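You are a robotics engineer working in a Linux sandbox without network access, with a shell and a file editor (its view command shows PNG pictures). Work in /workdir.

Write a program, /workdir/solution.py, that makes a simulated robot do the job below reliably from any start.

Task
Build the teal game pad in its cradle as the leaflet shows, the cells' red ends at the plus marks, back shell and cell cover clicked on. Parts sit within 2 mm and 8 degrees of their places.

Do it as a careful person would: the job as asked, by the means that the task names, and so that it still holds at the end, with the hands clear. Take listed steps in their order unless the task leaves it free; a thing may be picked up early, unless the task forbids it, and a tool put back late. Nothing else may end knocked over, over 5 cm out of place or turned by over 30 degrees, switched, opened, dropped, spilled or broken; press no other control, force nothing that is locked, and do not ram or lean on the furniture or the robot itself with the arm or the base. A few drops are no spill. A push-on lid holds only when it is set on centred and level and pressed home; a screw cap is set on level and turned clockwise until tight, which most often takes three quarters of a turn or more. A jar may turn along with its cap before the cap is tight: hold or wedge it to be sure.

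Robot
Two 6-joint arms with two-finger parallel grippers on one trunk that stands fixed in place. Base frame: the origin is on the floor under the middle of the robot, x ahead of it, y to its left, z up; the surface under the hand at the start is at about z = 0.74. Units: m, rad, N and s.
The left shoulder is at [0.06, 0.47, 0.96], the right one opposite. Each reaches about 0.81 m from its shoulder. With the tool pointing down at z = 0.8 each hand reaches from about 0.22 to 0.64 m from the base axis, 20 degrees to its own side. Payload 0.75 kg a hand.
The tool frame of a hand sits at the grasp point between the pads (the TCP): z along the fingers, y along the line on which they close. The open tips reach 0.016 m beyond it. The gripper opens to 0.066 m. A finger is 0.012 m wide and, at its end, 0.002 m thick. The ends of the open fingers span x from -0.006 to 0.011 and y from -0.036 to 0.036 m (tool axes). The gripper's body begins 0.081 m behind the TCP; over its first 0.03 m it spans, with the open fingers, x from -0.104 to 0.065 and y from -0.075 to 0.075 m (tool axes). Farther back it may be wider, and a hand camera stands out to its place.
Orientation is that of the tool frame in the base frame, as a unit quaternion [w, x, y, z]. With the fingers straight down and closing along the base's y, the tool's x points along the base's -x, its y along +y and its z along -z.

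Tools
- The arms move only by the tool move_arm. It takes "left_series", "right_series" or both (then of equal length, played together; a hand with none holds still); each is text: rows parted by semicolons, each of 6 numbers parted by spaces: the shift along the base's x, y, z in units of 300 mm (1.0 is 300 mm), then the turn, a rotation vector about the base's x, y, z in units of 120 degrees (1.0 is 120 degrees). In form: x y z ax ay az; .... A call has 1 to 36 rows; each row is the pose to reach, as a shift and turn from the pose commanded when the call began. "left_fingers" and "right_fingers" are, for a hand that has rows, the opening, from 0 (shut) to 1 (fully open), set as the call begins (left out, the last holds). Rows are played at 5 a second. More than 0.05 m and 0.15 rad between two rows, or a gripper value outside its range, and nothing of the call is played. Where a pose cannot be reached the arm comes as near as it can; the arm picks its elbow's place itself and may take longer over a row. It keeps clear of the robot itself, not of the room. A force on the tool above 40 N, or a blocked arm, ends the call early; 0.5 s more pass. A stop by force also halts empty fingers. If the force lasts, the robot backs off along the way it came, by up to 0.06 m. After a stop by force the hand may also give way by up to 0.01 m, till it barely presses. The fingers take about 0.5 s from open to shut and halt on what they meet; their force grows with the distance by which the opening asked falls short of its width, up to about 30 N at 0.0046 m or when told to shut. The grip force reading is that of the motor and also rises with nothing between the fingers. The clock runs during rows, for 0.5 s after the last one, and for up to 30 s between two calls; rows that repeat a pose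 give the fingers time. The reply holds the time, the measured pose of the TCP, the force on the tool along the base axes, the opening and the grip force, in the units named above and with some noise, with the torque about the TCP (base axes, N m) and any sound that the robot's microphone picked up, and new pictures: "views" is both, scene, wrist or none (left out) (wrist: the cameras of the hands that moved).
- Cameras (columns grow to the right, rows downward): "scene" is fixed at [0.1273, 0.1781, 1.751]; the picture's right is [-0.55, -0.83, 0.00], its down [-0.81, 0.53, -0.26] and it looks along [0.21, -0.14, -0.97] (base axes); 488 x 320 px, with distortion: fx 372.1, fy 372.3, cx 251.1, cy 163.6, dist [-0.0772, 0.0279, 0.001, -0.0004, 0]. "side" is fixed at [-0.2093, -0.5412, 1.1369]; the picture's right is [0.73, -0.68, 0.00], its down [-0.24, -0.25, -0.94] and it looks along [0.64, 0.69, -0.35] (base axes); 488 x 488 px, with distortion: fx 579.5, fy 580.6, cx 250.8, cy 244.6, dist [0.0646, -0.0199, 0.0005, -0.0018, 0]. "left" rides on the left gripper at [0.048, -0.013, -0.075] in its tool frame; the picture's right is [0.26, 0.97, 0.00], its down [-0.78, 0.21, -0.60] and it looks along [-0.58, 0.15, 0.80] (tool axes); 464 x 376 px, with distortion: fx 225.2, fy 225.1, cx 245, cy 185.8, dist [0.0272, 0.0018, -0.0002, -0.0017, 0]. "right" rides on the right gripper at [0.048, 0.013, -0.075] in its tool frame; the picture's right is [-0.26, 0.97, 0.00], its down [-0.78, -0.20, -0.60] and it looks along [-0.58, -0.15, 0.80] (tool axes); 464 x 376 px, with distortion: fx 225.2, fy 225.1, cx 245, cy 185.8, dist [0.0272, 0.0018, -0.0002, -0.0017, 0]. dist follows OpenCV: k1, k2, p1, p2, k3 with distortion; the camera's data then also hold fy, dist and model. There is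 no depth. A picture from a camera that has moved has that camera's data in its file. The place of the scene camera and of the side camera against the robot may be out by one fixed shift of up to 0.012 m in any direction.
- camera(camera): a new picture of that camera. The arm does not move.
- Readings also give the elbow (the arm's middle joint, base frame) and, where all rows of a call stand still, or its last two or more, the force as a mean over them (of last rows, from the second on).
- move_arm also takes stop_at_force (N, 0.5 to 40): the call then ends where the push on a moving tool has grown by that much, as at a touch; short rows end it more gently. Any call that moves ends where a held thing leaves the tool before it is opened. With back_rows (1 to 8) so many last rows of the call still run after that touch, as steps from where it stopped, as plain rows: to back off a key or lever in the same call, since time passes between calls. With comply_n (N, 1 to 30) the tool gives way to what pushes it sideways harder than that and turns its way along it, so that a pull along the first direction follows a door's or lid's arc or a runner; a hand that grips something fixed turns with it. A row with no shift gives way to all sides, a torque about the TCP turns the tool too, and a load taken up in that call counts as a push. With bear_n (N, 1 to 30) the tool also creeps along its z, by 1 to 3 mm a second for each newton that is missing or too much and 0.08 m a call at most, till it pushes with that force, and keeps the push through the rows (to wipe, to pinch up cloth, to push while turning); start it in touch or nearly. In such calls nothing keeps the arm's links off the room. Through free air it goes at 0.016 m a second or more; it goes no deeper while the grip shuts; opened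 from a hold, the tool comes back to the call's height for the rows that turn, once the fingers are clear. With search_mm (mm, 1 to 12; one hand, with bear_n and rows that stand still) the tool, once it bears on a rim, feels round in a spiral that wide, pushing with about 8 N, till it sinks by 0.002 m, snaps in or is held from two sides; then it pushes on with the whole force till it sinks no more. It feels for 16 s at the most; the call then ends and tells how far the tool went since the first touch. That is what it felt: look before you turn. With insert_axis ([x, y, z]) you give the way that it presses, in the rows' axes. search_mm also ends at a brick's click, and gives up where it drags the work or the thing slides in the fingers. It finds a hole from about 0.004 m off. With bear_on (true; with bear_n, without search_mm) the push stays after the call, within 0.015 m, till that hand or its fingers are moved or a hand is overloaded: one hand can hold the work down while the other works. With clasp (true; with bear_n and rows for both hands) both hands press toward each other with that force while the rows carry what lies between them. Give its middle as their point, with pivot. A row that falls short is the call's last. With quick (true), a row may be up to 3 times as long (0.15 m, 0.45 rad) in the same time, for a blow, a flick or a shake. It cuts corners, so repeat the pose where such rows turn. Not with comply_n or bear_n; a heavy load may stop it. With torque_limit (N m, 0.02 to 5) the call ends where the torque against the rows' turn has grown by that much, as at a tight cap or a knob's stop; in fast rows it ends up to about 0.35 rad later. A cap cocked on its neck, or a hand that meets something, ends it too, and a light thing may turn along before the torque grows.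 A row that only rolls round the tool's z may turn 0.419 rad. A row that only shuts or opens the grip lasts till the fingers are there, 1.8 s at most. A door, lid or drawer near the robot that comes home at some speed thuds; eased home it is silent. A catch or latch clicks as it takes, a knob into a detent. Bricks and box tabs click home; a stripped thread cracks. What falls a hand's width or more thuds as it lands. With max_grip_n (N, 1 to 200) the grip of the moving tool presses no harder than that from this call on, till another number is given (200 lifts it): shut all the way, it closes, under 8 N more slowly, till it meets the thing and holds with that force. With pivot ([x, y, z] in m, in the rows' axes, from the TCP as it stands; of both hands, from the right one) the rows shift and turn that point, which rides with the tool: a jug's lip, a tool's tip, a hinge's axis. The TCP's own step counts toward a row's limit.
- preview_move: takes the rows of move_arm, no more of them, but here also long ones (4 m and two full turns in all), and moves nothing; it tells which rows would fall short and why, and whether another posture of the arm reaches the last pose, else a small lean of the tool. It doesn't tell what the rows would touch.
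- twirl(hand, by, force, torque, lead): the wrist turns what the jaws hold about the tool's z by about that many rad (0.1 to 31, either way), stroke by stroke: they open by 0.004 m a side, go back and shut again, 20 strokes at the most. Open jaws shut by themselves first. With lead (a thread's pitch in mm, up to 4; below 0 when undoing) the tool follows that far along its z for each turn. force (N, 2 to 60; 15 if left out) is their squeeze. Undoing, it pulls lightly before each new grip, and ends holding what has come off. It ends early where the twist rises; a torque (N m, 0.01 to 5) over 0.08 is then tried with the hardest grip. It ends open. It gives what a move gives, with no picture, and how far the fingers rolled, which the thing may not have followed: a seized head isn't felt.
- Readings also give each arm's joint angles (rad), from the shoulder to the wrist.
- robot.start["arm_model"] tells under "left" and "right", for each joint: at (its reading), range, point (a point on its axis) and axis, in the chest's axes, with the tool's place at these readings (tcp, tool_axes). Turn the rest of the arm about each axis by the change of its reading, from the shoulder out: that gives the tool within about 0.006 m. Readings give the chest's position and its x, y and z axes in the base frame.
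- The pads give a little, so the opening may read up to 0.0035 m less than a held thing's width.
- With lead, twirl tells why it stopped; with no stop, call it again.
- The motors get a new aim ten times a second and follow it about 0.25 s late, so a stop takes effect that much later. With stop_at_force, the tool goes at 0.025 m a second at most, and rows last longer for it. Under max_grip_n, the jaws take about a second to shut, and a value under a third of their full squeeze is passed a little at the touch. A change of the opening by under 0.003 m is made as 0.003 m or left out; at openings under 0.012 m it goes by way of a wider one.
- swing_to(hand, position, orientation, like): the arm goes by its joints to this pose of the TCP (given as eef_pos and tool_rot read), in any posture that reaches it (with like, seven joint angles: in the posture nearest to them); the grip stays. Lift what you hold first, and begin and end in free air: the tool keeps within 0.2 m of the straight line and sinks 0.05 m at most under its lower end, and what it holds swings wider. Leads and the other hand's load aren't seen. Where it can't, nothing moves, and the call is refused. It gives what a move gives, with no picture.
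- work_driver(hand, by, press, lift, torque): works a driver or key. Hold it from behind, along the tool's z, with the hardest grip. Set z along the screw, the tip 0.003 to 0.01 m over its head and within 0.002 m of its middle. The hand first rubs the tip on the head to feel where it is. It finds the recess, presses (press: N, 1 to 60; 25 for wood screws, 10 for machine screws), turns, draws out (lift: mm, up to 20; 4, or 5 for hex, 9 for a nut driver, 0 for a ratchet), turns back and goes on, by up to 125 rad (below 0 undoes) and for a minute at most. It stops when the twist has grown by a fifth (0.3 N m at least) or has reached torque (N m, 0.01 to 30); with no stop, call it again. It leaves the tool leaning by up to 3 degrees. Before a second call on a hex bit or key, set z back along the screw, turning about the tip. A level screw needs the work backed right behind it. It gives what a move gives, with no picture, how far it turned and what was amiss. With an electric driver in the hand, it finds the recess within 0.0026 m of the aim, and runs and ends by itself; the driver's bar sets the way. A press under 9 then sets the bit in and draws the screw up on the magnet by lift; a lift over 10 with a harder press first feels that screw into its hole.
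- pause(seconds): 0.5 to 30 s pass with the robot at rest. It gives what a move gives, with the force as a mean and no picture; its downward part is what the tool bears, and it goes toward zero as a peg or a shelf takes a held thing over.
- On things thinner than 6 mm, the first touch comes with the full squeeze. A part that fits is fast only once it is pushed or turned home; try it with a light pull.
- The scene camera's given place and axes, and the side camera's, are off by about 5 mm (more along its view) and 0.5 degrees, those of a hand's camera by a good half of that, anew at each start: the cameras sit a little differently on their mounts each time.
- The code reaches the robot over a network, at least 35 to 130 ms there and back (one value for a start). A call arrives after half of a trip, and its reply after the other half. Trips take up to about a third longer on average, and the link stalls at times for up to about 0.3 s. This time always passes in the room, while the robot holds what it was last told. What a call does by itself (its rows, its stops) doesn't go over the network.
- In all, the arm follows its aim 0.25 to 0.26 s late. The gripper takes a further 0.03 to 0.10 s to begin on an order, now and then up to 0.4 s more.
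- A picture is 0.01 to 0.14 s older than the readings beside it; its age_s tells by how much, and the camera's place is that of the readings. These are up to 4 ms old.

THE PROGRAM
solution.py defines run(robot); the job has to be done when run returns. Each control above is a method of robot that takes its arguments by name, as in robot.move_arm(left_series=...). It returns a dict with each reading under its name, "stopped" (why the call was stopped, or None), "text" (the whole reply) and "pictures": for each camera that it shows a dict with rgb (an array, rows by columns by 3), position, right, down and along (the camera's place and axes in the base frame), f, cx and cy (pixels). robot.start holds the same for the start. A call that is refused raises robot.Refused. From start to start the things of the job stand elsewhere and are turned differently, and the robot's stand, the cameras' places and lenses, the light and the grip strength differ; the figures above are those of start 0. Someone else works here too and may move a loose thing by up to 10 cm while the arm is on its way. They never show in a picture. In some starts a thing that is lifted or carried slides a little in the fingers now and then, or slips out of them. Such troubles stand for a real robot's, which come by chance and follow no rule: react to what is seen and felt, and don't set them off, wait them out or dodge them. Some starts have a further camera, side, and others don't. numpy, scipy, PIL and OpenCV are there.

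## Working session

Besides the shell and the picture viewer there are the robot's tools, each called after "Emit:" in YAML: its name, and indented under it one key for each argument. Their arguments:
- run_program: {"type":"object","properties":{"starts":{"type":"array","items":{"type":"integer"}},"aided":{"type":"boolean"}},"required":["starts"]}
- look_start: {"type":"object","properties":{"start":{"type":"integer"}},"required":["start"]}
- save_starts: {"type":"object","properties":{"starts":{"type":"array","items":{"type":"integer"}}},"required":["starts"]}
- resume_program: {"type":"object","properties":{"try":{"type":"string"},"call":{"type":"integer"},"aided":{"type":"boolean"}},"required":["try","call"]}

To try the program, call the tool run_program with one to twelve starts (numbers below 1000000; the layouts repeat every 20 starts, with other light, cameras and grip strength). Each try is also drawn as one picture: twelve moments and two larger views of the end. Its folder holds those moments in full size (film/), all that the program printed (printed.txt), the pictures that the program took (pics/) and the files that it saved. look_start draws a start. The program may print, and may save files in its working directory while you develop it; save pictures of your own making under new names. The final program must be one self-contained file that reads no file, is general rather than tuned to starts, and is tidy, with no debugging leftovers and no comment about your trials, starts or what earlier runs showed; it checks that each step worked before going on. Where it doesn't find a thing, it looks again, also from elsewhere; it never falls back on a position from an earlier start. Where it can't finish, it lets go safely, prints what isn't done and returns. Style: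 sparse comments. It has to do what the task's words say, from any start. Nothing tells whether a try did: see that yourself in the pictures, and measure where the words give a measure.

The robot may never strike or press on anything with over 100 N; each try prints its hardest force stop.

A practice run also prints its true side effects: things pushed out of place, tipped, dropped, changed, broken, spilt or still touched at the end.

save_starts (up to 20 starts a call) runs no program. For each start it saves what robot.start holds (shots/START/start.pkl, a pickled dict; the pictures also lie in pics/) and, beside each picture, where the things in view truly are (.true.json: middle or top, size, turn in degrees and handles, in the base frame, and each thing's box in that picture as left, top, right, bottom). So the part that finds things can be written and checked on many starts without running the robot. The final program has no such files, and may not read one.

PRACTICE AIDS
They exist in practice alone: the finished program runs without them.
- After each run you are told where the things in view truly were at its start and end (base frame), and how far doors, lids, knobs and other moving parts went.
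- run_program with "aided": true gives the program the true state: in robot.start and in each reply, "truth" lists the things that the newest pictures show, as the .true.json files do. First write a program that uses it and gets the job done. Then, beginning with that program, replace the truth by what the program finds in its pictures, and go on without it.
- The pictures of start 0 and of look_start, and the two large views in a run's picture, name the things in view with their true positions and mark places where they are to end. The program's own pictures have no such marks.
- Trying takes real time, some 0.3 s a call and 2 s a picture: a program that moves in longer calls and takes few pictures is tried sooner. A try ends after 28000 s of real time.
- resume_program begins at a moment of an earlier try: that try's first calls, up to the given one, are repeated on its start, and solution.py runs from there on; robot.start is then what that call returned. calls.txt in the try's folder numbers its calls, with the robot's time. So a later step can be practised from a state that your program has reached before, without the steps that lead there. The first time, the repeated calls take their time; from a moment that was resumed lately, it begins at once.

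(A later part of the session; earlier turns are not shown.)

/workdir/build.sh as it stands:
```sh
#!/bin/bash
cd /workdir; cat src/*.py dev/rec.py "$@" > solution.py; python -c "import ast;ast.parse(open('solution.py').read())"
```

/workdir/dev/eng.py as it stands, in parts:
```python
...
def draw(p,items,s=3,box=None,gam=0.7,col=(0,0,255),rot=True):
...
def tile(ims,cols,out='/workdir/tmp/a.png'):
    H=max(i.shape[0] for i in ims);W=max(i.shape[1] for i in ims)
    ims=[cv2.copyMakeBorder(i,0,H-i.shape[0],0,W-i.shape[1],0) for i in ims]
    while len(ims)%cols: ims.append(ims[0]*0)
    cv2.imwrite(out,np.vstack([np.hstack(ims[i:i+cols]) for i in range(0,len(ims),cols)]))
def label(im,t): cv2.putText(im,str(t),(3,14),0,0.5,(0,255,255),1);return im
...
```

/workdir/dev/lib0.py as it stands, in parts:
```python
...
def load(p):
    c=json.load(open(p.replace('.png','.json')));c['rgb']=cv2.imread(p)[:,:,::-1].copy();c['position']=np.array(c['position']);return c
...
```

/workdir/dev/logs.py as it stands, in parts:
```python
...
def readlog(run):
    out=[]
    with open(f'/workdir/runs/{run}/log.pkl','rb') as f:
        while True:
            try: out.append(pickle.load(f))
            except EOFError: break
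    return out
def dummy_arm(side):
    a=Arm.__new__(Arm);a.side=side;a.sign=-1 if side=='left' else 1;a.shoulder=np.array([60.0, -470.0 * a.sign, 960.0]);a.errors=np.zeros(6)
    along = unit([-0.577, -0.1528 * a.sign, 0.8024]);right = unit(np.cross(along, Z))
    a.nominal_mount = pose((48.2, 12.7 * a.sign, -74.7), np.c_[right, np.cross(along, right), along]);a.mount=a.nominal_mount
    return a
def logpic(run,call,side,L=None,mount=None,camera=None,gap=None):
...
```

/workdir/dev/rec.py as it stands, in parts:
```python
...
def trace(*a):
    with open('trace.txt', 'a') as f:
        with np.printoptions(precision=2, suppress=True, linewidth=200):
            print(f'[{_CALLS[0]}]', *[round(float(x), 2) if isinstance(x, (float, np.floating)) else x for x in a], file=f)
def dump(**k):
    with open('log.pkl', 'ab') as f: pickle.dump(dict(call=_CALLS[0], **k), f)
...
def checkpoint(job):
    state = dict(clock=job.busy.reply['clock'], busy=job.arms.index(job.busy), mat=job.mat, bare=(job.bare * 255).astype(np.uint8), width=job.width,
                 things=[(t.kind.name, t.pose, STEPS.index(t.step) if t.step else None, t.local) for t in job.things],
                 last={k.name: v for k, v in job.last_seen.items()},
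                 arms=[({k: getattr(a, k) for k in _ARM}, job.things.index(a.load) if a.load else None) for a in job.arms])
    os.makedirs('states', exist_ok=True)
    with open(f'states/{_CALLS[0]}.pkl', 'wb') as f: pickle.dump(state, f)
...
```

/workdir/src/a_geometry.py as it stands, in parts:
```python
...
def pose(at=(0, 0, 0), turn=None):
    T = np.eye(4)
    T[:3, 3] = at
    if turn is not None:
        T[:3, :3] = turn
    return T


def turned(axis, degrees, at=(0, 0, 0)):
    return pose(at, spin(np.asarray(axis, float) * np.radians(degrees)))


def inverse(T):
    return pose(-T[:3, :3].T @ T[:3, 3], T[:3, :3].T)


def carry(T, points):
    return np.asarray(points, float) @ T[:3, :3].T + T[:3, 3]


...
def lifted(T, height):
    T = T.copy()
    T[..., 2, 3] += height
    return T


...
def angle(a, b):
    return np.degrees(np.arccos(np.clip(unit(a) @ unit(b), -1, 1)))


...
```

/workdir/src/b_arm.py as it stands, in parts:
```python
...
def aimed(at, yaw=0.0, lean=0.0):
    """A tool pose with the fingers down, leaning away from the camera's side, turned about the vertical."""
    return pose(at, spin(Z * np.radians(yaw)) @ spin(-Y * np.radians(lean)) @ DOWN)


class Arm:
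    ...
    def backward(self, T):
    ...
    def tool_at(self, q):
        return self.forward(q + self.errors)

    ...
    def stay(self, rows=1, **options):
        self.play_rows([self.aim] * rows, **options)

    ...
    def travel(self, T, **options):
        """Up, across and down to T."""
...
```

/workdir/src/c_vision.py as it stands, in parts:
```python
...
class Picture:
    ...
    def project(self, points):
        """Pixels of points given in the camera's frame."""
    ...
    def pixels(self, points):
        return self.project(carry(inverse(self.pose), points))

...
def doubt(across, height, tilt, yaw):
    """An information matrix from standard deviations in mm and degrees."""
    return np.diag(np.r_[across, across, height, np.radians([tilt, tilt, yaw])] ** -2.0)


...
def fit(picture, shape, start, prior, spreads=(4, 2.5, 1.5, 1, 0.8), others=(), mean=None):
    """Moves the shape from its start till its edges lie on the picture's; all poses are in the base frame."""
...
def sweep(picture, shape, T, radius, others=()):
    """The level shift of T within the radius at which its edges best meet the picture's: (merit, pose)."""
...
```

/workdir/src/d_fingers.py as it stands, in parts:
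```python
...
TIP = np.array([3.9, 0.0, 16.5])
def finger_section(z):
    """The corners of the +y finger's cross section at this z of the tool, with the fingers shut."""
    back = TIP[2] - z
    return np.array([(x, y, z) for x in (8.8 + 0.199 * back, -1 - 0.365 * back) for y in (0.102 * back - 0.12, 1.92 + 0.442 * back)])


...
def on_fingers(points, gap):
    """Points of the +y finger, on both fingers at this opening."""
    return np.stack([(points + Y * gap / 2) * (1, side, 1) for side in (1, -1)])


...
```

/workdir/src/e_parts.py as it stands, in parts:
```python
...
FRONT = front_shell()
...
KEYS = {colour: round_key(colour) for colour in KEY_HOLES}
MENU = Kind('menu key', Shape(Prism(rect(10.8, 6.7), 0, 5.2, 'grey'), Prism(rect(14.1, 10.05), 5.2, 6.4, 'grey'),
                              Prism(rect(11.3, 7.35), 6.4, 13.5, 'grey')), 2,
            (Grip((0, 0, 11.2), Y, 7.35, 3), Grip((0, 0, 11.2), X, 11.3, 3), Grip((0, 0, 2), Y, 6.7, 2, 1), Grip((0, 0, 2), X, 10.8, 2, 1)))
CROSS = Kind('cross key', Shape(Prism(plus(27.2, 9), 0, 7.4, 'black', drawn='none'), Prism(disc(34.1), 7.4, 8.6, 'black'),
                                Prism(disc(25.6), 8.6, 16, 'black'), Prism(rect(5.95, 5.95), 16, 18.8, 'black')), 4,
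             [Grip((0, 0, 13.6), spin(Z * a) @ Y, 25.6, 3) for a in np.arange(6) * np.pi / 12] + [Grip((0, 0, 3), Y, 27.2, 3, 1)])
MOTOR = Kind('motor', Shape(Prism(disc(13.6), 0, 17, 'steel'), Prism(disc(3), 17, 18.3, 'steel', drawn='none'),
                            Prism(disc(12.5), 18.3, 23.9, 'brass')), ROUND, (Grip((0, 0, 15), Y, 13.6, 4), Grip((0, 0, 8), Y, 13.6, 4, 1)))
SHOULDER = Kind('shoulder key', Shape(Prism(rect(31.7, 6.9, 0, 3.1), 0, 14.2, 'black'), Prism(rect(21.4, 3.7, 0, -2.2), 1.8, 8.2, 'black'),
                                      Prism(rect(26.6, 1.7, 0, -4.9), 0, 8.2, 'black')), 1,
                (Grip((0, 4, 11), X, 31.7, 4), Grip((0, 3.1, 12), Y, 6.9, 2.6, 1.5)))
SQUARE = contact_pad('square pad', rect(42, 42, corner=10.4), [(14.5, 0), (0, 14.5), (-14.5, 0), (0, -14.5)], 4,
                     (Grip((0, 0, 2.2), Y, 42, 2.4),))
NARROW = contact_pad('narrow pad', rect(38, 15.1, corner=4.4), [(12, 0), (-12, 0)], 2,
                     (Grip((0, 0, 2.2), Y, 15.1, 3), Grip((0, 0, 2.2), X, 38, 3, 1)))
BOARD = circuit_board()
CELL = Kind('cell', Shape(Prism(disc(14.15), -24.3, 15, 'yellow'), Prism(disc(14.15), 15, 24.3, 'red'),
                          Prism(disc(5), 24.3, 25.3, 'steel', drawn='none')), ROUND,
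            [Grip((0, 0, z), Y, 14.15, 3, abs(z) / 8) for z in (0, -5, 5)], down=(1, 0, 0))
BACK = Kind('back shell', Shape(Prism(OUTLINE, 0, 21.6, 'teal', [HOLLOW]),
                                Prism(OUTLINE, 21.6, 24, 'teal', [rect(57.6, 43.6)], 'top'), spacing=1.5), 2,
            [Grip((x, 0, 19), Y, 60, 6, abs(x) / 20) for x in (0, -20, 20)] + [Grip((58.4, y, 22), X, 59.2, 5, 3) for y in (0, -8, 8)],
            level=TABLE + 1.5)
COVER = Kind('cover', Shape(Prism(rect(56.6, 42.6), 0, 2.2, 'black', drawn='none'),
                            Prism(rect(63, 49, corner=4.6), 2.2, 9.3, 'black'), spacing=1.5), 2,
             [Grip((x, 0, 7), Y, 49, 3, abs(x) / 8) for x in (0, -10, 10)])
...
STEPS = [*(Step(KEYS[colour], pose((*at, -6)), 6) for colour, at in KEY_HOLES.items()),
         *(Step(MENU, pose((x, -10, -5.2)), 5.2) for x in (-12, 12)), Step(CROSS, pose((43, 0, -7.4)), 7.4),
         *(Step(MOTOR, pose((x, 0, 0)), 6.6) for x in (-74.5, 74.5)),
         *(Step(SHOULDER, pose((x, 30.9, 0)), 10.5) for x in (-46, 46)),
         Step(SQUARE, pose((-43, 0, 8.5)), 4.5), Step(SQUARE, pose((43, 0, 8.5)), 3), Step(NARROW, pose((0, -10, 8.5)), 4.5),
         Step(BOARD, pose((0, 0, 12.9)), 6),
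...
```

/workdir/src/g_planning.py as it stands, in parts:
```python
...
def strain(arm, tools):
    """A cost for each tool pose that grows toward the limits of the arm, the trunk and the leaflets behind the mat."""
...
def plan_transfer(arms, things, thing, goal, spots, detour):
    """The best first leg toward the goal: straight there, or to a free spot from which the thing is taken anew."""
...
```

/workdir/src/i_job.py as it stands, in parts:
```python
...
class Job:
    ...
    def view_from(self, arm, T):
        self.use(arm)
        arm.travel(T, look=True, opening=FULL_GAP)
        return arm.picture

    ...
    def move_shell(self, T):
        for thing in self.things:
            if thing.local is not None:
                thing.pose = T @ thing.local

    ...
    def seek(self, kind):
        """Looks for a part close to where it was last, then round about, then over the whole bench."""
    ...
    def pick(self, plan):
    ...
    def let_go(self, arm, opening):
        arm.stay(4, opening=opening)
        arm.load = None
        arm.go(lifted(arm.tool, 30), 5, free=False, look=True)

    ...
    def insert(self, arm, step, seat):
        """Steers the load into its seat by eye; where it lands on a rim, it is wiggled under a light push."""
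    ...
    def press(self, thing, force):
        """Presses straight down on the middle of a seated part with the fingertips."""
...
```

```bash
cd /workdir && cat > dev/show.py <<'E'
exec(open('/workdir/dev/logs.py').read())
K={k.name:k for k in [*KEYS.values(),MENU,CROSS,MOTOR,SHOULDER,SQUARE,NARROW,BOARD,CELL,BACK,COVER,FRONT]}
def show(run,cs,s=3,half=(70,60),cols=4,full=False,plain=False,only=None,gam=.7,on=False):
    L=readlog(run);ims=[]
    for c in cs:
        S=[l for l in L if l['what']=='sight' and l['call']==c]
        call=[l for l in L if l['what']=='call' and l['call']==c][0]
        if not call['reply'].get('pictures'): continue
        side=S[0]['side'] if S else next(iter(call['reply']['pictures']))
        mount=([l['mount'] for l in L if l['what']=='sight' and l['side']==side]+[dummy_arm(side).mount])[0]
        p=logpic(run,c,side,L,mount,S[0]['camera'] if S else None)
        if only: S=[l for l in S if only in l['kind']]
        items=[(K[l['kind']].shape,inverse(p.pose)@l['pose']) for l in S]
        tip=p.project(carry(inverse(mount),TIP))-(0,15)
        if on and S: tip=p.pixels(carry(S[0]['pose'],K[S[0]['kind']].shape.middle))
        f=np.vstack([np.linspace(a,b,8) for a,b in zip(finger_section(16.5),np.roll(finger_section(16.5),2,0))])
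        items.append(p.project(carry(inverse(mount),on_fingers(f,p.gap).reshape(-1,3))))
        box=None if full else np.r_[tip-half,tip+half]
        ims.append(label(draw(p,[] if plain else items,s,box,gam),f'{c} '+' '.join(f"{l['kind'][:4]}:{l['support']:.2f}" for l in S)))
    tile(ims,cols)
if __name__=='__main__':
    a=sys.argv;o=eval('dict('+(a[3] if len(a)>3 else '')+')');show(a[1],eval(a[2]),**o)
E
python dev/show.py 014_start212 "[147,157,169,172,173,175,177,179,183,186]" "s=2,half=(105,85),cols=3,plain=True"
```

```text
(no output)
```

View /workdir/tmp/a.png

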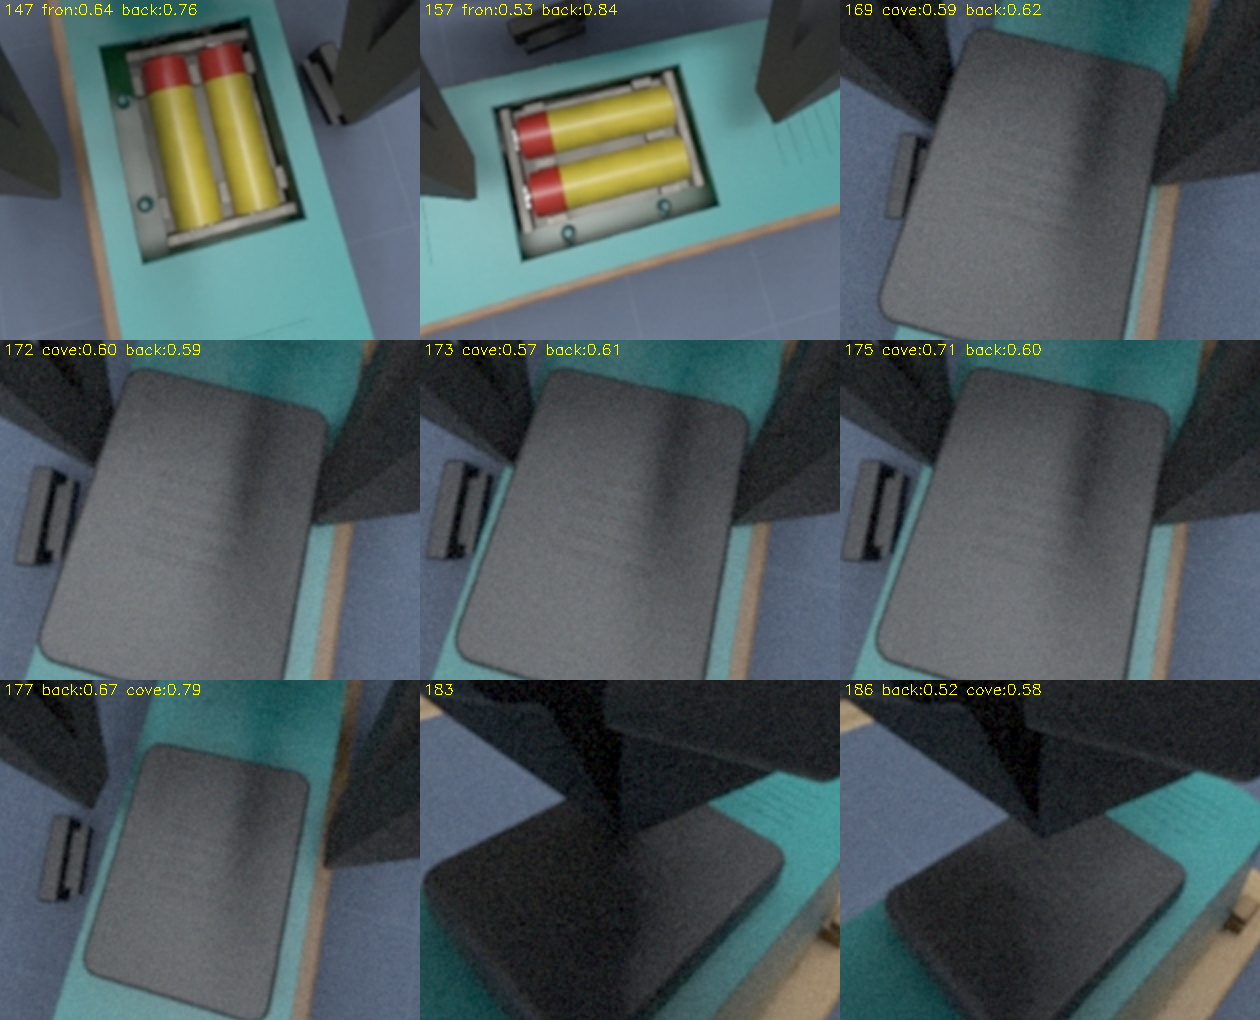

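```bash
cd /workdir && ls runs/014_start212/film runs/014_start218/film | tr '\n' ' '; ls tmp/*leaf* *.png 2>/dev/null; cat mont.py up.py
```

```text
runs/014_start212/film: 00_0s.png 01_25s.png 02_55s.png 03_86s.png 04_114s.png 05_146s.png 06_200s.png 07_246s.png 08_308s.png 09_385s.png 10_454s.png 11_545s.png  runs/014_start218/film: 00_0s.png 01_26s.png 02_54s.png 03_77s.png 04_110s.png 05_133s.png 06_198s.png 07_234s.png 08_292s.png 09_367s.png 10_431s.png 11_517s.png import sys,cv2,numpy as np,os
# usage: mont.py out cols scale rot(0/1) files...
out,cols,s,rot=sys.argv[1],int(sys.argv[2]),float(sys.argv[3]),int(sys.argv[4])
crop=os.environ.get('CROP');g=float(os.environ.get('GAM',1))
ims=[]
for f in sys.argv[5:]:
    im=cv2.imread(f)
    if crop:
        x0,y0,x1,y1=map(int,crop.split(','));im=im[y0:y1,x0:x1]
    if g!=1: im=(255*(im/255.)**g).astype(np.uint8)
    im=cv2.resize(im,None,fx=s,fy=s,interpolation=cv2.INTER_CUBIC if s>=1 else cv2.INTER_AREA)
    if rot: im=im[::-1,::-1].copy()
    cv2.putText(im,os.path.basename(f)[:-4],(3,14),0,0.5,(0,255,255),1)
    ims.append(im)
H=max(i.shape[0] for i in ims);W=max(i.shape[1] for i in ims)
ims=[cv2.copyMakeBorder(i,0,H-i.shape[0],0,W-i.shape[1],0) for i in ims]
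while len(ims)%cols: ims.append(ims[0]*0)
cv2.imwrite(out,np.vstack([np.hstack(ims[i:i+cols]) for i in range(0,len(ims),cols)]))
import sys,cv2
# usage: up.py in out scale [x0 y0 x1 y1] [rot180]
a=sys.argv
im=cv2.imread(a[1]); s=float(a[3])
if len(a)>7:
    x0,y0,x1,y1=map(int,a[4:8]); im=im[y0:y1,x0:x1]
im=cv2.resize(im,None,fx=s,fy=s,interpolation=cv2.INTER_CUBIC)
if a[-1]=='r': im=im[::-1,::-1]
cv2.imwrite(a[2],im)
```

```bash
cd /workdir && ls tmp | head -60; cat > dev/t42.py <<'E'
exec(open('/workdir/dev/sv.py').read().split("if __name__")[0])
import re
for run in ('014_start201','014_start212','014_start218'):
    L=readlog(run);S=[l for l in L if l['what']=='survey'][0];A={k:dummy_arm(k) for k in('left','right')}
    for a,(m,e) in zip(A.values(),S['arms']): a.mount,a.errors=m,e
    print(run)
    for line in open(f'runs/{run}/trace.txt'):
        m=re.match(r'\[(\d+)\]  PRESS (\D+) (\d+)',line)
        if not m or m[2]=='cell': continue
        c=int(m[1]);call=[l for l in L if l['what']=='call' and l['call']==c][0];side=next(iter(call['reply']['pictures']));a=A[side]
        p=logpic(run,c,side,L,a.mount);T=a.tool_at(a.backward(p.read@inverse(a.nominal_mount)));p.pose=T@a.mount
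        b=[l for l in L if l['what']=='sight' and l['call']<c and l['kind']=='back shell'][-1]['pose']
        g=fit(p,BACK.shape,sweep(p,BACK.shape,b,4)[1],doubt(3,3,1,1),others=[(COVER.shape,b@pose((0,0,21.8)))] if m[2]=='cover' else ())
        pts=carry(inverse(g.pose)@T,on_fingers(finger_section(16.5),p.gap))
        print(c,m[2],m[3],'lean',round(angle(T[:3,2],-Z)),'sup',round(g.support,2),'tip over back top',(pts[...,2].min(1)-24).round(2),pts.mean((0,1))[:2],'back z',g.pose[2,3].round(2),call['reply'].get('heard'),call['reply'].get('stopped'))
E
python dev/t42.py; python - <<'E'
import pickle
f=open('/workdir/runs/014_start212/log.pkl','rb')
while True:
    l=pickle.load(f)
    if l['what']=='call' and l['call']==183: print(l['args'],l['reply'].keys(),{k:v for k,v in l['reply'].items() if 'left' in k and 'pic' not in k});break
E
```

```text
a.png
all24.pkl
all31.pkl
b.png
b1.png
b2.png
backposes.pkl
cal.pkl
cal9_20.pkl
cal9_21.pkl
cal9_22.pkl
cal9_23.pkl
cal9_24.pkl
cal9_25.pkl
cal9_26.pkl
cal9_28.pkl
cal9_29.pkl
cal9_31.pkl
close.pkl
colours.pkl
d1.txt
d2.txt
finger.pkl
kin.pkl
models.pkl
o1
o2
sc_a.png
sc_b.png
shellpar.pkl
shellpar2.pkl
shellposes.pkl
014_start201
151 back shell 8 lean 21 sup 0.66 tip over back top [-0.46 -0.  ] [0.37 0.48] back z 767.84 None None
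152 back shell 14 lean 21 sup 0.64 tip over back top [-1.   -0.02] [-0.32  1.32] back z 767.68 None None
153 back shell 20 lean 21 sup 0.63 tip over back top [-1.29  0.08] [-0.88  2.02] back z 767.71 None None
154 back shell 28 lean 23 sup 0.65 tip over back top [0.62 2.19] [-4.99  5.82] back z 765.35 snap None
176 cover 8 lean 21 sup 0.55 tip over back top [10.01  9.99] [ 6.68 -0.4 ] back z 766.12 None None
177 cover 14 lean 21 sup 0.56 tip over back top [10.48 10.47] [5.1  0.31] back z 765.99 None None
178 cover 20 lean 22 sup 0.56 tip over back top [10.64 10.63] [5.22 0.74] back z 765.34 None None
179 cover 28 lean 23 sup 0.56 tip over back top [10.62 10.6 ] [8.94 3.68] back z 765.42 None None
014_start212
151 back shell 8 lean 25 sup 0.72 tip over back top [0.43 0.58] [-0.64  1.25] back z 766.96 None None
152 back shell 14 lean 25 sup 0.73 tip over back top [0.41 0.78] [-1.24  2.02] back z 766.69 None None
153 back shell 20 lean 26 sup 0.72 tip over back top [0.69 1.36] [-3.23  3.83] back z 765.45 snap None
154 back shell 28 lean 27 sup 0.65 tip over back top [-2.85  0.19] [-10.     9.18] back z 765.26 None None
180 cover 8 lean 21 sup 0.44 tip over back top [10.29 10.26] [6.84 1.63] back z 765.43 None None
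181 cover 14 lean 21 sup 0.51 tip over back top [11.12 11.11] [3.4  2.62] back z 764.43 None None
182 cover 20 lean 21 sup 0.44 tip over back top [9.74 9.7 ] [8.85 2.95] back z 765.61 None None
183 cover 28 lean 23 sup 0.51 tip over back top [10.83 10.8 ] [9.35 6.64] back z 764.56 None None
014_start218
150 back shell 8 lean 21 sup 0.68 tip over back top [0.63 1.86] [-3.66  3.8 ] back z 766.85 None None
151 back shell 14 lean 21 sup 0.67 tip over back top [0.56 1.85] [-4.28  4.62] back z 766.7 None None
152 back shell 20 lean 22 sup 0.68 tip over back top [0.51 2.31] [-5.37  6.02] back z 765.55 snap None
153 back shell 28 lean 23 sup 0.69 tip over back top [-4.04  0.31] [-11.59  10.68] back z 766.06 None None
179 cover 8 lean 20 sup 0.41 tip over back top [9.46 9.41] [ 7.34 -1.33] back z 766.95 None None
180 cover 14 lean 21 sup 0.43 tip over back top [8.51 8.44] [7.53 0.22] back z 767.33 None None
181 cover 20 lean 21 sup 0.42 tip over back top [9.25 9.2 ] [8.96 1.25] back z 766.63 None None
182 cover 28 lean 22 sup 0.43 tip over back top [9.45 9.4 ] [10.23  3.37] back z 766.25 None None
{'views': 'wrist', 'bear_n': 28, 'insert_axis': [0, 0, -1], 'left_series': '0.0000000 0.0000000 0.0000000 0.0000000 0.0000000 0.0000000;0.0000000 0.0000000 0.0000000 0.0000000 0.0000000 0.0000000;0.0000000 0.0000000 0.0000000 0.0000000 0.0000000 0.0000000;0.0000000 0.0000000 0.0000000 0.0000000 0.0000000 0.0000000;0.0000000 0.0000000 0.0000000 0.0000000 0.0000000 0.0000000;0.0000000 0.0000000 0.0000000 0.0000000 0.0000000 0.0000000;0.0000000 0.0000000 0.0000000 0.0000000 0.0000000 0.0000000;0.0000000 0.0000000 0.0000000 0.0000000 0.0000000 0.0000000;0.0000000 0.0000000 0.0000000 0.0000000 0.0000000 0.0000000;0.0000000 0.0000000 0.0000000 0.0000000 0.0000000 0.0000000;0.0000000 0.0000000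 0.0000000 0.0000000 0.0000000 0.0000000;0.0000000 0.0000000 0.0000000 0.0000000 0.0000000 0.0000000'} dict_keys(['stopped', 'clock', 'left_eef_pos', 'left_tool_rot', 'left_force', 'left_mean force', 'left_ft_torque', 'left_finger_gap', 'left_grasp_force', 'left_joint angles', 'left_elbow', 'right_eef_pos', 'right_tool_rot', 'right_force', 'right_mean force', 'right_ft_torque', 'right_finger_gap', 'right_grasp_force', 'right_joint angles', 'right_elbow', "left joints allow a turn about the tool's z of", 'chest position', 'chest axes', 'pictures']) {'left_eef_pos': [0.4815, -0.014, 0.8199], 'left_tool_rot': [0.182, 0.503, 0.839, -0.101], 'left_force': [-13.0, 15.3, 32.2], 'left_mean force': [-8.4, 10.87, 26.31], 'left_ft_torque': [0.52, 0.4, -0.03], 'left_finger_gap': 0.0, 'left_grasp_force': 5.0, 'left_joint angles': [0.826, 0.93, 0.0, 0.942, 0.119, 0.864, -0.314], 'left_elbow': [0.2471, 0.2671, 1.0918], "left joints allow a turn about the tool's z of": [2.618, -3.316]}
```

```bash
cd /workdir && for r in 201 212 218; do echo == $r; awk '/STEP cover/{f=1} f' runs/014_start$r/trace.txt | grep -E "base|held" | cut -c1-100 | head -22; done; python dev/show.py 014_start212 "[168,177,186,180]" "s=1.35,full=True,cols=2"
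```

```text
== 201
[164]    held 0.77 125 [-0.19  0.07  0.1  -0.03  0.47  0.08]
[165]    held 0.65 125 [-0.11  0.27  1.18 -0.    0.56  0.01]
[165]    base 0.67 180 [ 0.11 -0.99  2.9  -0.12  0.16 -0.48]
[166]    held 0.67 125 [-0.07 -0.02  0.19  0.01  0.08  0.01]
[166]    base 0.73 164 [-0.04  0.41  0.24  0.07 -0.06  0.01]
[167]    held 0.78 126 [ 0.03  0.03 -0.05 -0.05  0.39  0.01]
[167]    base 0.72 198 [ 0.19 -0.25 -0.11 -0.06  0.01  0.  ]
[168]    held 0.79 126 [ 0.06  0.04 -0.14 -0.11  0.56  0.01]
[168]    base 0.72 194 [-0.26  0.36 -0.11  0.03 -0.03 -0.03]
[169]    held 0.69 126 [-0.03 -0.07  0.1   0.07  0.05  0.09]
[169]    base 0.73 194 [ 0.96 -0.08 -0.05 -0.02  0.05 -0.21]
[170]    held 0.7 125 [ 0.19 -0.02  0.22  0.06 -0.08 -0.13]
[170]    base 0.73 193 [ 0.47 -0.49 -0.12 -0.01  0.    0.21]
[171]    held 0.7 125 [-0.   -0.01  0.05  0.02 -0.17 -0.05]
[171]    base 0.73 193 [ 0.07  0.19  0.03  0.04 -0.02 -0.  ]
[173]    base 0.79 237 [-0.25  0.04  0.3  -0.05  0.02  0.04]
[174]    base 0.66 171 [ 0.6  -0.61 -1.29 -0.04 -0.02  0.08]
[182]    base 0.58 212 [-1.04  0.83  0.03  0.07  0.01 -0.09]
== 212
[167]    held 0.55 126 [ 0.2   0.14 -0.15  0.04 -0.06  0.01]
[169]    held 0.59 126 [-0.09  0.19 -0.04  0.06 -0.43  0.03]
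[169]    base 0.62 150 [ 1.16 -0.66 -0.75 -0.02  0.01  0.02]
[170]    held 0.62 127 [ 0.11  0.01  0.05 -0.04 -0.12 -0.  ]
[170]    base 0.58 155 [ 0.1  -0.35  0.09 -0.    0.02 -0.03]
[171]    held 0.61 127 [ 0.   -0.01 -0.12 -0.06 -0.04 -0.03]
[171]    base 0.6 173 [-0.08  0.2   0.11  0.01 -0.03  0.04]
[172]    held 0.6 127 [ 0.   -0.   -0.03 -0.05 -0.11  0.01]
[172]    base 0.59 172 [-0.23  0.24 -0.23  0.01 -0.01  0.04]
[173]    held 0.57 126 [ 0.04  0.   -0.78 -0.18  0.21 -0.49]
[173]    base 0.61 171 [ 0.63 -0.32  0.12 -0.05  0.04 -0.11]
[174]    held 0.62 125 [ 0.05 -0.13 -0.83 -0.01 -0.3  -0.19]
[174]    base 0.6 169 [ 0.65 -0.19 -0.22  0.02 -0.01  0.01]
[175]    held 0.71 125 [ 0.03  0.07 -0.52 -0.31 -0.16 -0.06]
[175]    base 0.6 169 [0.1  0.3  0.22 0.03 0.   0.  ]
[177]    base 0.67 222 [-0.27 -0.06  0.11  0.05  0.   -0.01]
[178]    base 0.51 198 [ 0.22 -0.02 -1.16 -0.15  0.01  0.06]
[186]    base 0.52 202 [-0.94  1.05 -0.24  0.06 -0.08 -0.01]
== 218
[167]    held 0.75 124 [-0.3   0.18  0.17  0.08  0.28 -0.12]
[168]    held 0.69 125 [ 0.58 -0.01 -0.29  0.   -0.48  0.42]
[168]    base 0.56 167 [-0.49 -0.53 -2.36 -0.08 -0.09 -0.  ]
[169]    held 0.72 125 [ 0.17  0.09 -0.13  0.22 -0.54 -0.22]
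[169]    base 0.62 151 [-0.2  -0.1   0.12 -0.01  0.03  0.05]
[170]    held 0.73 124 [ 0.02  0.03 -0.07  0.15 -0.53 -0.05]
[170]    base 0.6 187 [ 0.21 -0.06 -0.11  0.04  0.01 -0.05]
[171]    held 0.74 125 [ 0.04 -0.02  0.01  0.14 -0.84 -0.06]
[171]    base 0.67 186 [ 0.07 -0.21  0.26  0.02  0.01  0.  ]
[172]    held 0.74 125 [ 0.03  0.05 -0.05 -0.04 -0.47 -0.03]
[172]    base 0.65 187 [ 0.72 -0.01 -0.21 -0.01 -0.02 -0.28]
[173]    held 0.67 125 [-0.41 -0.07 -0.13  0.27 -1.17  0.08]
[173]    base 0.72 186 [ 0.26 -0.12  0.36  0.03  0.07  0.13]
[174]    held 0.69 124 [-0.04 -0.04 -0.23  0.17 -0.85  0.05]
[174]    base 0.72 186 [ 0.3   0.3  -0.02  0.02 -0.06  0.06]
[176]    base 0.67 257 [-0.13  0.01  0.45  0.03  0.03  0.12]
[177]    base 0.61 184 [-0.17  0.36 -1.58 -0.08 -0.16  0.13]
[185]    base 0.66 207 [-1.12  1.36  0.22 -0.08 -0.05 -0.02]
```

View /workdir/tmp/a.png

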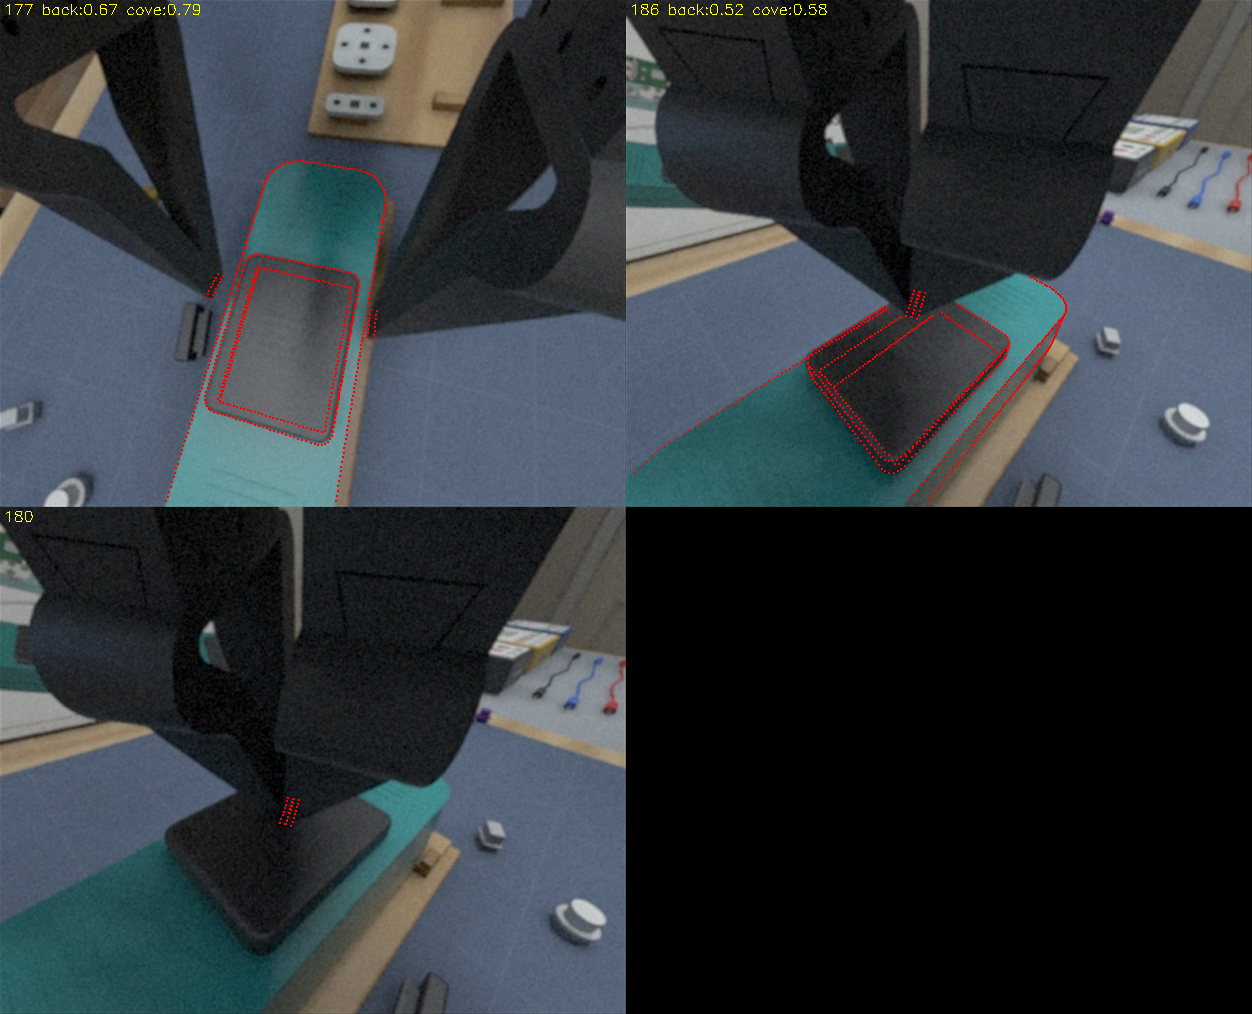

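```bash
cd /workdir && for r in 002_start7 003_start0 004_start0 005_start0 006_start0; do echo $r $(ls runs/$r/pics/*.png | wc -l); done; python mont.py tmp/a.png 6 0.45 1 $(ls runs/003_start0/pics/*_{left,right}.png runs/004_start0/pics/*_{left,right}.png 2>/dev/null | head -36)
```

```text
002_start7 4
003_start0 40
004_start0 9
005_start0 32
006_start0 4
```

View /workdir/tmp/a.png

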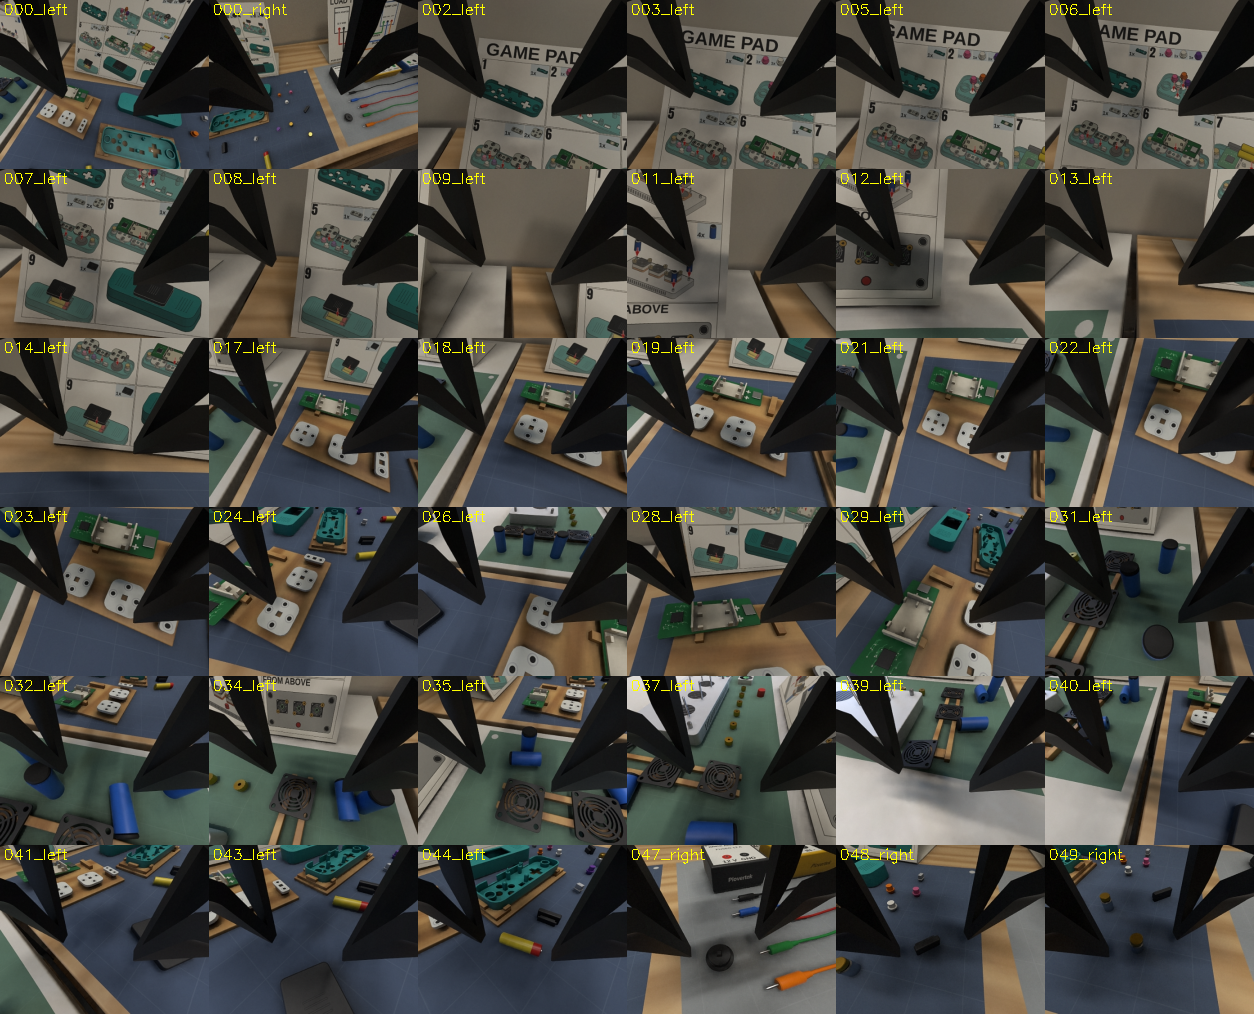

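```bash
cd /workdir && python - <<'E'
import cv2,numpy as np
def g(n,box,s):
    im=cv2.imread(f'/workdir/runs/003_start0/pics/{n}_left.png')[::-1,::-1];x0,y0,x1,y1=box
    return cv2.resize((255*(im[y0:y1,x0:x1]/255.)**.6).astype(np.uint8),None,fx=s,fy=s,interpolation=cv2.INTER_CUBIC)
a=np.hstack([g('007',(40,200,220,350),3.5),g('007',(230,200,410,350),3.5)])
b=np.hstack([g('008',(200,220,380,370),3.5),g('028',(220,20,400,170),3.5)])
cv2.imwrite('/workdir/tmp/a.png',np.vstack([a,b]))
E
```

```text
(no output)
```

View /workdir/tmp/a.png

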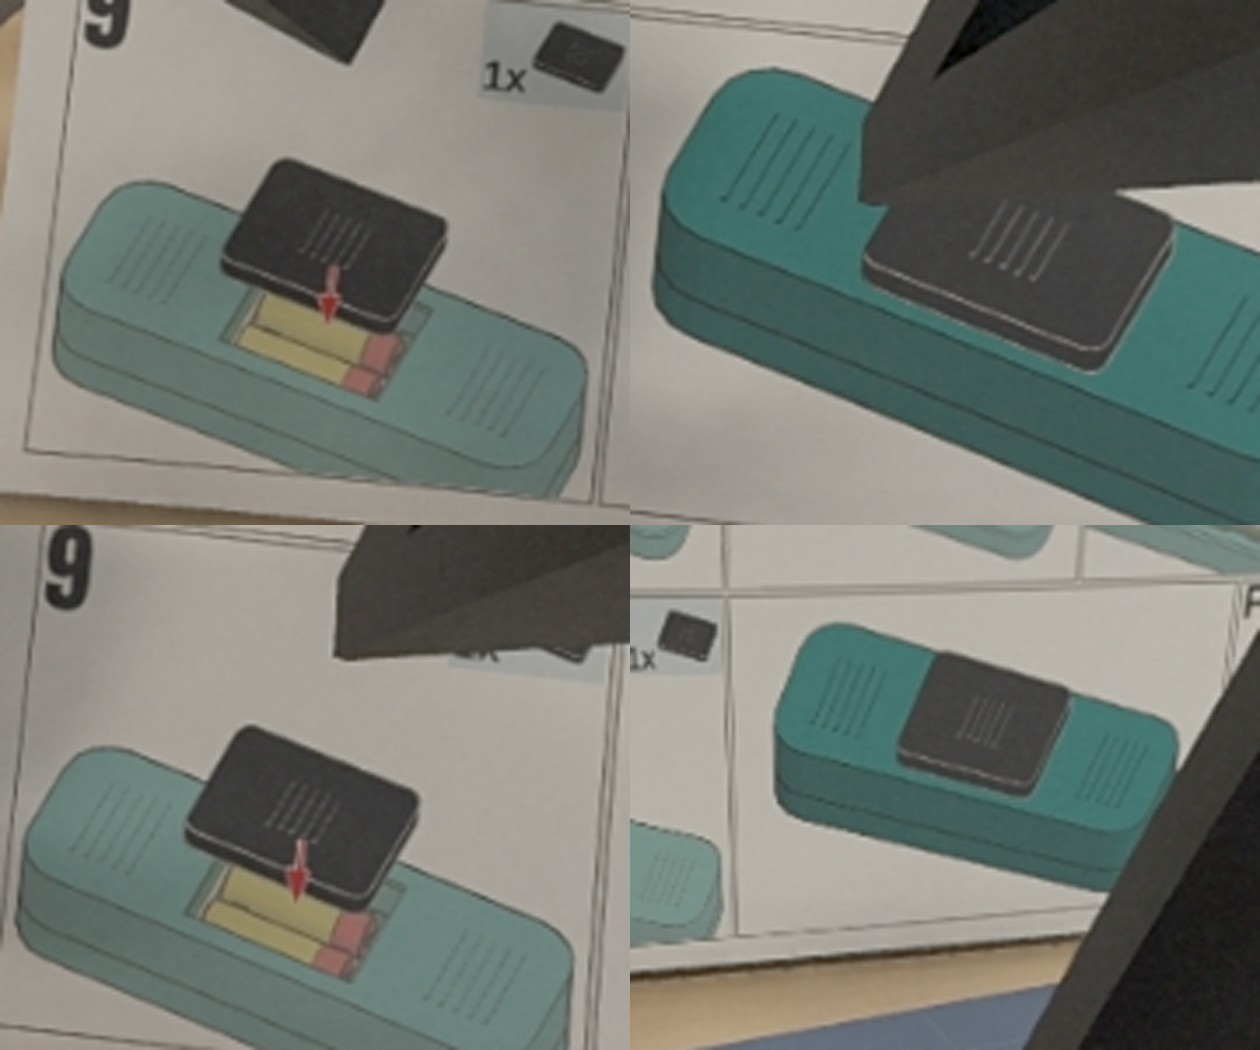

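```bash
cd /workdir
cat > dev/x4.py <<'E'

def build(self):
    step = STEPS[-1]
    thing = [t for t in self.things if t.kind is COVER][0]
    left, right = self.arms
    plan = plan_transfer([left], self.things, thing, self.front.pose @ step.seat, lambda: [], 99)
    try: self.pick(plan)
    except Setback:
        self.seek(COVER); thing = self.things[-1]
        plan = plan_transfer([left], self.things, thing, self.front.pose @ step.seat, lambda: [], 99); self.pick(plan)
    G = inverse(left.hold)
    left.travel(lifted(left.tool, 120))
    right.travel(aimed((400, -130, 890), 70, 60))
    best = []
    for yaw in (-110, -80, -130):
        opts = []
        for roll in (0, 180):
            for tilt in (60, 70, 80):
                C = aimed((425, -45, 895), yaw, tilt) @ turned(X, 180) @ turned(Z, 90 + roll)
                for r2 in (0, 90):
                    T = C @ turned(Z, r2) @ G
                    opts.append((strain(left, T[None])[0] - tilt / 30, T))
        c, T = min(opts, key=lambda o: o[0]); trace('show', c)
        if np.isfinite(c):
            left.travel(T); right.stay(2, look=True); trace('underside')
            dump(what='under', cam=right.picture.pose, cover=left.tool @ left.hold)
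    right.travel(right.home)
    left.travel(lifted(plan.put, 90))
    seat = inverse(self.front.pose) @ plan.put @ inverse(plan.grasp)
    self.insert(left, step, seat); self.let_go(left, plan.width + 4)
    thing.step, thing.local = step, seat; self.move_shell(self.front.pose)
    def sides():
        c = self.front.pose[:3, 3]
        self.view_from(right, aimed(c + (-75, -20, 60), 15, 50)); trace('side')
        self.view_from(right, aimed(c + (-20, -85, 70), 75, 50)); trace('side')
    sides(); checkpoint(self)
    self.press(thing, 34); sides()
Job.build = build
E
./build.sh dev/x4.py; ls runs/014_start212/states | sort -n | tr '\n' ' '; grep -n "^15[5-8]\b" runs/014_start212/calls.txt | cut -c1-120; head -3 runs/014_start212/calls.txt | cut -c1-150
```

```text
49.pkl 64.pkl 92.pkl 116.pkl 127.pkl 157.pkl 159.pkl 161.pkl 155:155 455.2 s move_arm
156:156 456.1 s swing_to
157:157 457.5 s move_arm
158:158 464.2 s move_arm
1 1.8 s swing_to
2 3.7 s swing_to
3 5.3 s move_arm
```

Emit:
resume_program:
  try: "014_start212"
  call: 157

```text
start 212: the program crashed; ended at 569 s after 35 calls; force stops 0; side effects: gp door is still touched; picture: runs/015_start212/film.png
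truly, at the start (base frame, m): orange round key middle [0.552, -0.122, 0.747], turned 112.0 degrees; purple round key middle [0.486, -0.323, 0.747], turned -114.0 degrees; white round key middle [0.383, -0.101, 0.747], turned 108.0 degrees; pink round key middle [0.546, -0.158, 0.747], turned 25.0 degrees; cross key middle [0.67, -0.314, 0.749], turned 80.0 degrees; menu key middle [0.338, -0.076, 0.747], turned -150.0 degrees; menu key middle [0.425, -0.128, 0.747], turned 118.0 degrees; shoulder key middle [0.418, -0.012, 0.747], turned 100.0 degrees; rumble motor middle [0.366, 0.058, 0.752], turned -141.0 degrees; shoulder key middle [0.536, -0.329, 0.747], turned -120.0 degrees; rumble motor middle [0.338, -0.15, 0.752], turned -26.0 degrees; square contact pad middle [0.472, 0.272, 0.756], turned -87.0 degrees; square contact pad middle [0.476, 0.206, 0.756], turned -87.0 degrees; narrow contact pad middle [0.478, 0.154, 0.756], turned 3.0 degrees; circuit board middle [0.302, 0.209, 0.746], turned 103.0 degrees; pad cell middle [0.311, 0.06, 0.747], turned -152.0 degrees
truly, at the end (base frame, m): orange round key middle [0.552, -0.122, 0.747], turned 112.0 degrees; purple round key middle [0.486, -0.323, 0.747], turned -114.0 degrees; white round key middle [0.383, -0.101, 0.747], turned 108.0 degrees; pink round key middle [0.546, -0.158, 0.747], turned 25.0 degrees; cross key middle [0.67, -0.314, 0.749], turned 80.0 degrees; menu key middle [0.338, -0.076, 0.747], turned -150.0 degrees; menu key middle [0.425, -0.128, 0.747], turned 118.0 degrees; shoulder key middle [0.418, -0.012, 0.747], turned 100.0 degrees; rumble motor middle [0.366, 0.058, 0.752], turned -141.0 degrees; shoulder key middle [0.536, -0.329, 0.747], turned -120.0 degrees; rumble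 motor middle [0.338, -0.15, 0.752], turned -26.0 degrees; square contact pad middle [0.472, 0.272, 0.756], turned -87.0 degrees; square contact pad middle [0.476, 0.206, 0.756], turned -87.0 degrees; narrow contact pad middle [0.478, 0.154, 0.756], turned 3.0 degrees; circuit board middle [0.475, -0.004, 0.774], turned -90.0 degrees; pad cell middle [0.463, -0.004, 0.778], turned -91.0 degrees
Traceback (most recent call last):
  File "solution.py", line 1714, in run
    job.build()
    ~~~~~~~~~^^
  File "solution.py", line 1814, in build
    self.press(thing, 34); sides()
    ~~~~~~~~~~^^^^^^^^^^^
  File "solution.py", line 1637, in press
    arm.stay(12, bear_n=push, insert_axis=[0, 0, -1], look=True)
    ~~~~~~~~^^^^^^^^^^^^^^^^^^^^^^^^^^^^^^^^^^^^^^^^^^^^^^^^^^^^
  File "solution.py", line 393, in stay
    self.play_rows([self.aim] * rows, **options)
    ~~~~~~~~~~~~~~^^^^^^^^^^^^^^^^^^^^^^^^^^^^^^
  File "solution.py", line 373, in play_rows
    self.note(self.robot.move_arm(views='wrist' if look and not rows else 'none', **options))
              ~~~~~~~~~~~~~~~~~~~^^^^^^^^^^^^^^^^^^^^^^^^^^^^^^^^^^^^^^^^^^^^^^^^^^^^^^^^^^^
  File "solution.py", line 1741, in call
    r = getattr(self.robot, name)(**k); _CALLS[0] += 1
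Refused: 34 is not a number from 1 to 30
```

```bash
cd /workdir && grep -vE "held|   base|   see" runs/015_start212/trace.txt | cut -c1-150; ls runs/015_start212/pics | grep png | tr '\n' ' '
```

```text
[157] restored ../014_start212/states/157.pkl
[163]    gap 48.1 49 17.3 miss [ 0.43 -0.07 -0.58  0.35  0.07 -0.06]
[166] show -2.62
[168] underside
[168] show -2.65
[170] underside
[170] show -2.63
[172] underside
[175]   ERR cover [-3.69  1.69 26.09  0.47 -0.32  0.35] [ 0.7 -1.5  1.9]
[176]   ERR cover [ 3.33  1.17 11.39  0.55 -0.47  0.65] [-8.3  6.6  1. ]
[177]   ERR cover [-0.91 -0.43  6.1  -0.05  0.17 -0.38] [ 6.4 -6.  -1. ]
[178]   ERR cover [-0.18  0.31  5.22  0.68 -0.26  0.04] [ 3.8 -3.2  0.5]
[179]  LAND cover [ 0.05  0.05  3.14  0.35 -0.05  0.03] [-2.8  4.5  6.5]
[180]  WIGGLE cover [ 0.57  0.25  1.91  0.9  -0.26  0.06] [-13.6  16.3   7.7]
[181]  HOME cover [0.33 0.2  2.36 0.04 0.13 0.02] [1.1 1.6 9.8]
[185] side
[186] side
[189]  PRESS cover 8 [ 1.4   1.33  4.79  0.49 -0.43  0.05] [-1.5 -3.6 10.7]
[190]  PRESS cover 14 [ 2.92  2.57  4.58  0.89 -0.85 -0.01] [-7.7 -9.3 15.3]
[191]  PRESS cover 20 [ 4.33  4.28  4.55  1.4  -1.23 -0.11] [-10.7 -12.3  22.8]
195_right.png 197_left.png 198_left.png 199_left.png 200_left.png 202_left.png 207_right.png 209_right.png 212_right.png 215_left.png 216_left.png 217_left.png 218_left.png 219_left.png 220_left.png 221_left.png 224_left.png 226_right.png 227_right.png 228_right.png 230_right.png 232_right.png 233_right.png 
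```

```bash
cd /workdir && GAM=0.55 python mont.py tmp/a.png 3 0.92 0 runs/015_start212/pics/{207,209,212,226,227,233}_right.png
```

```text
(no output)
```

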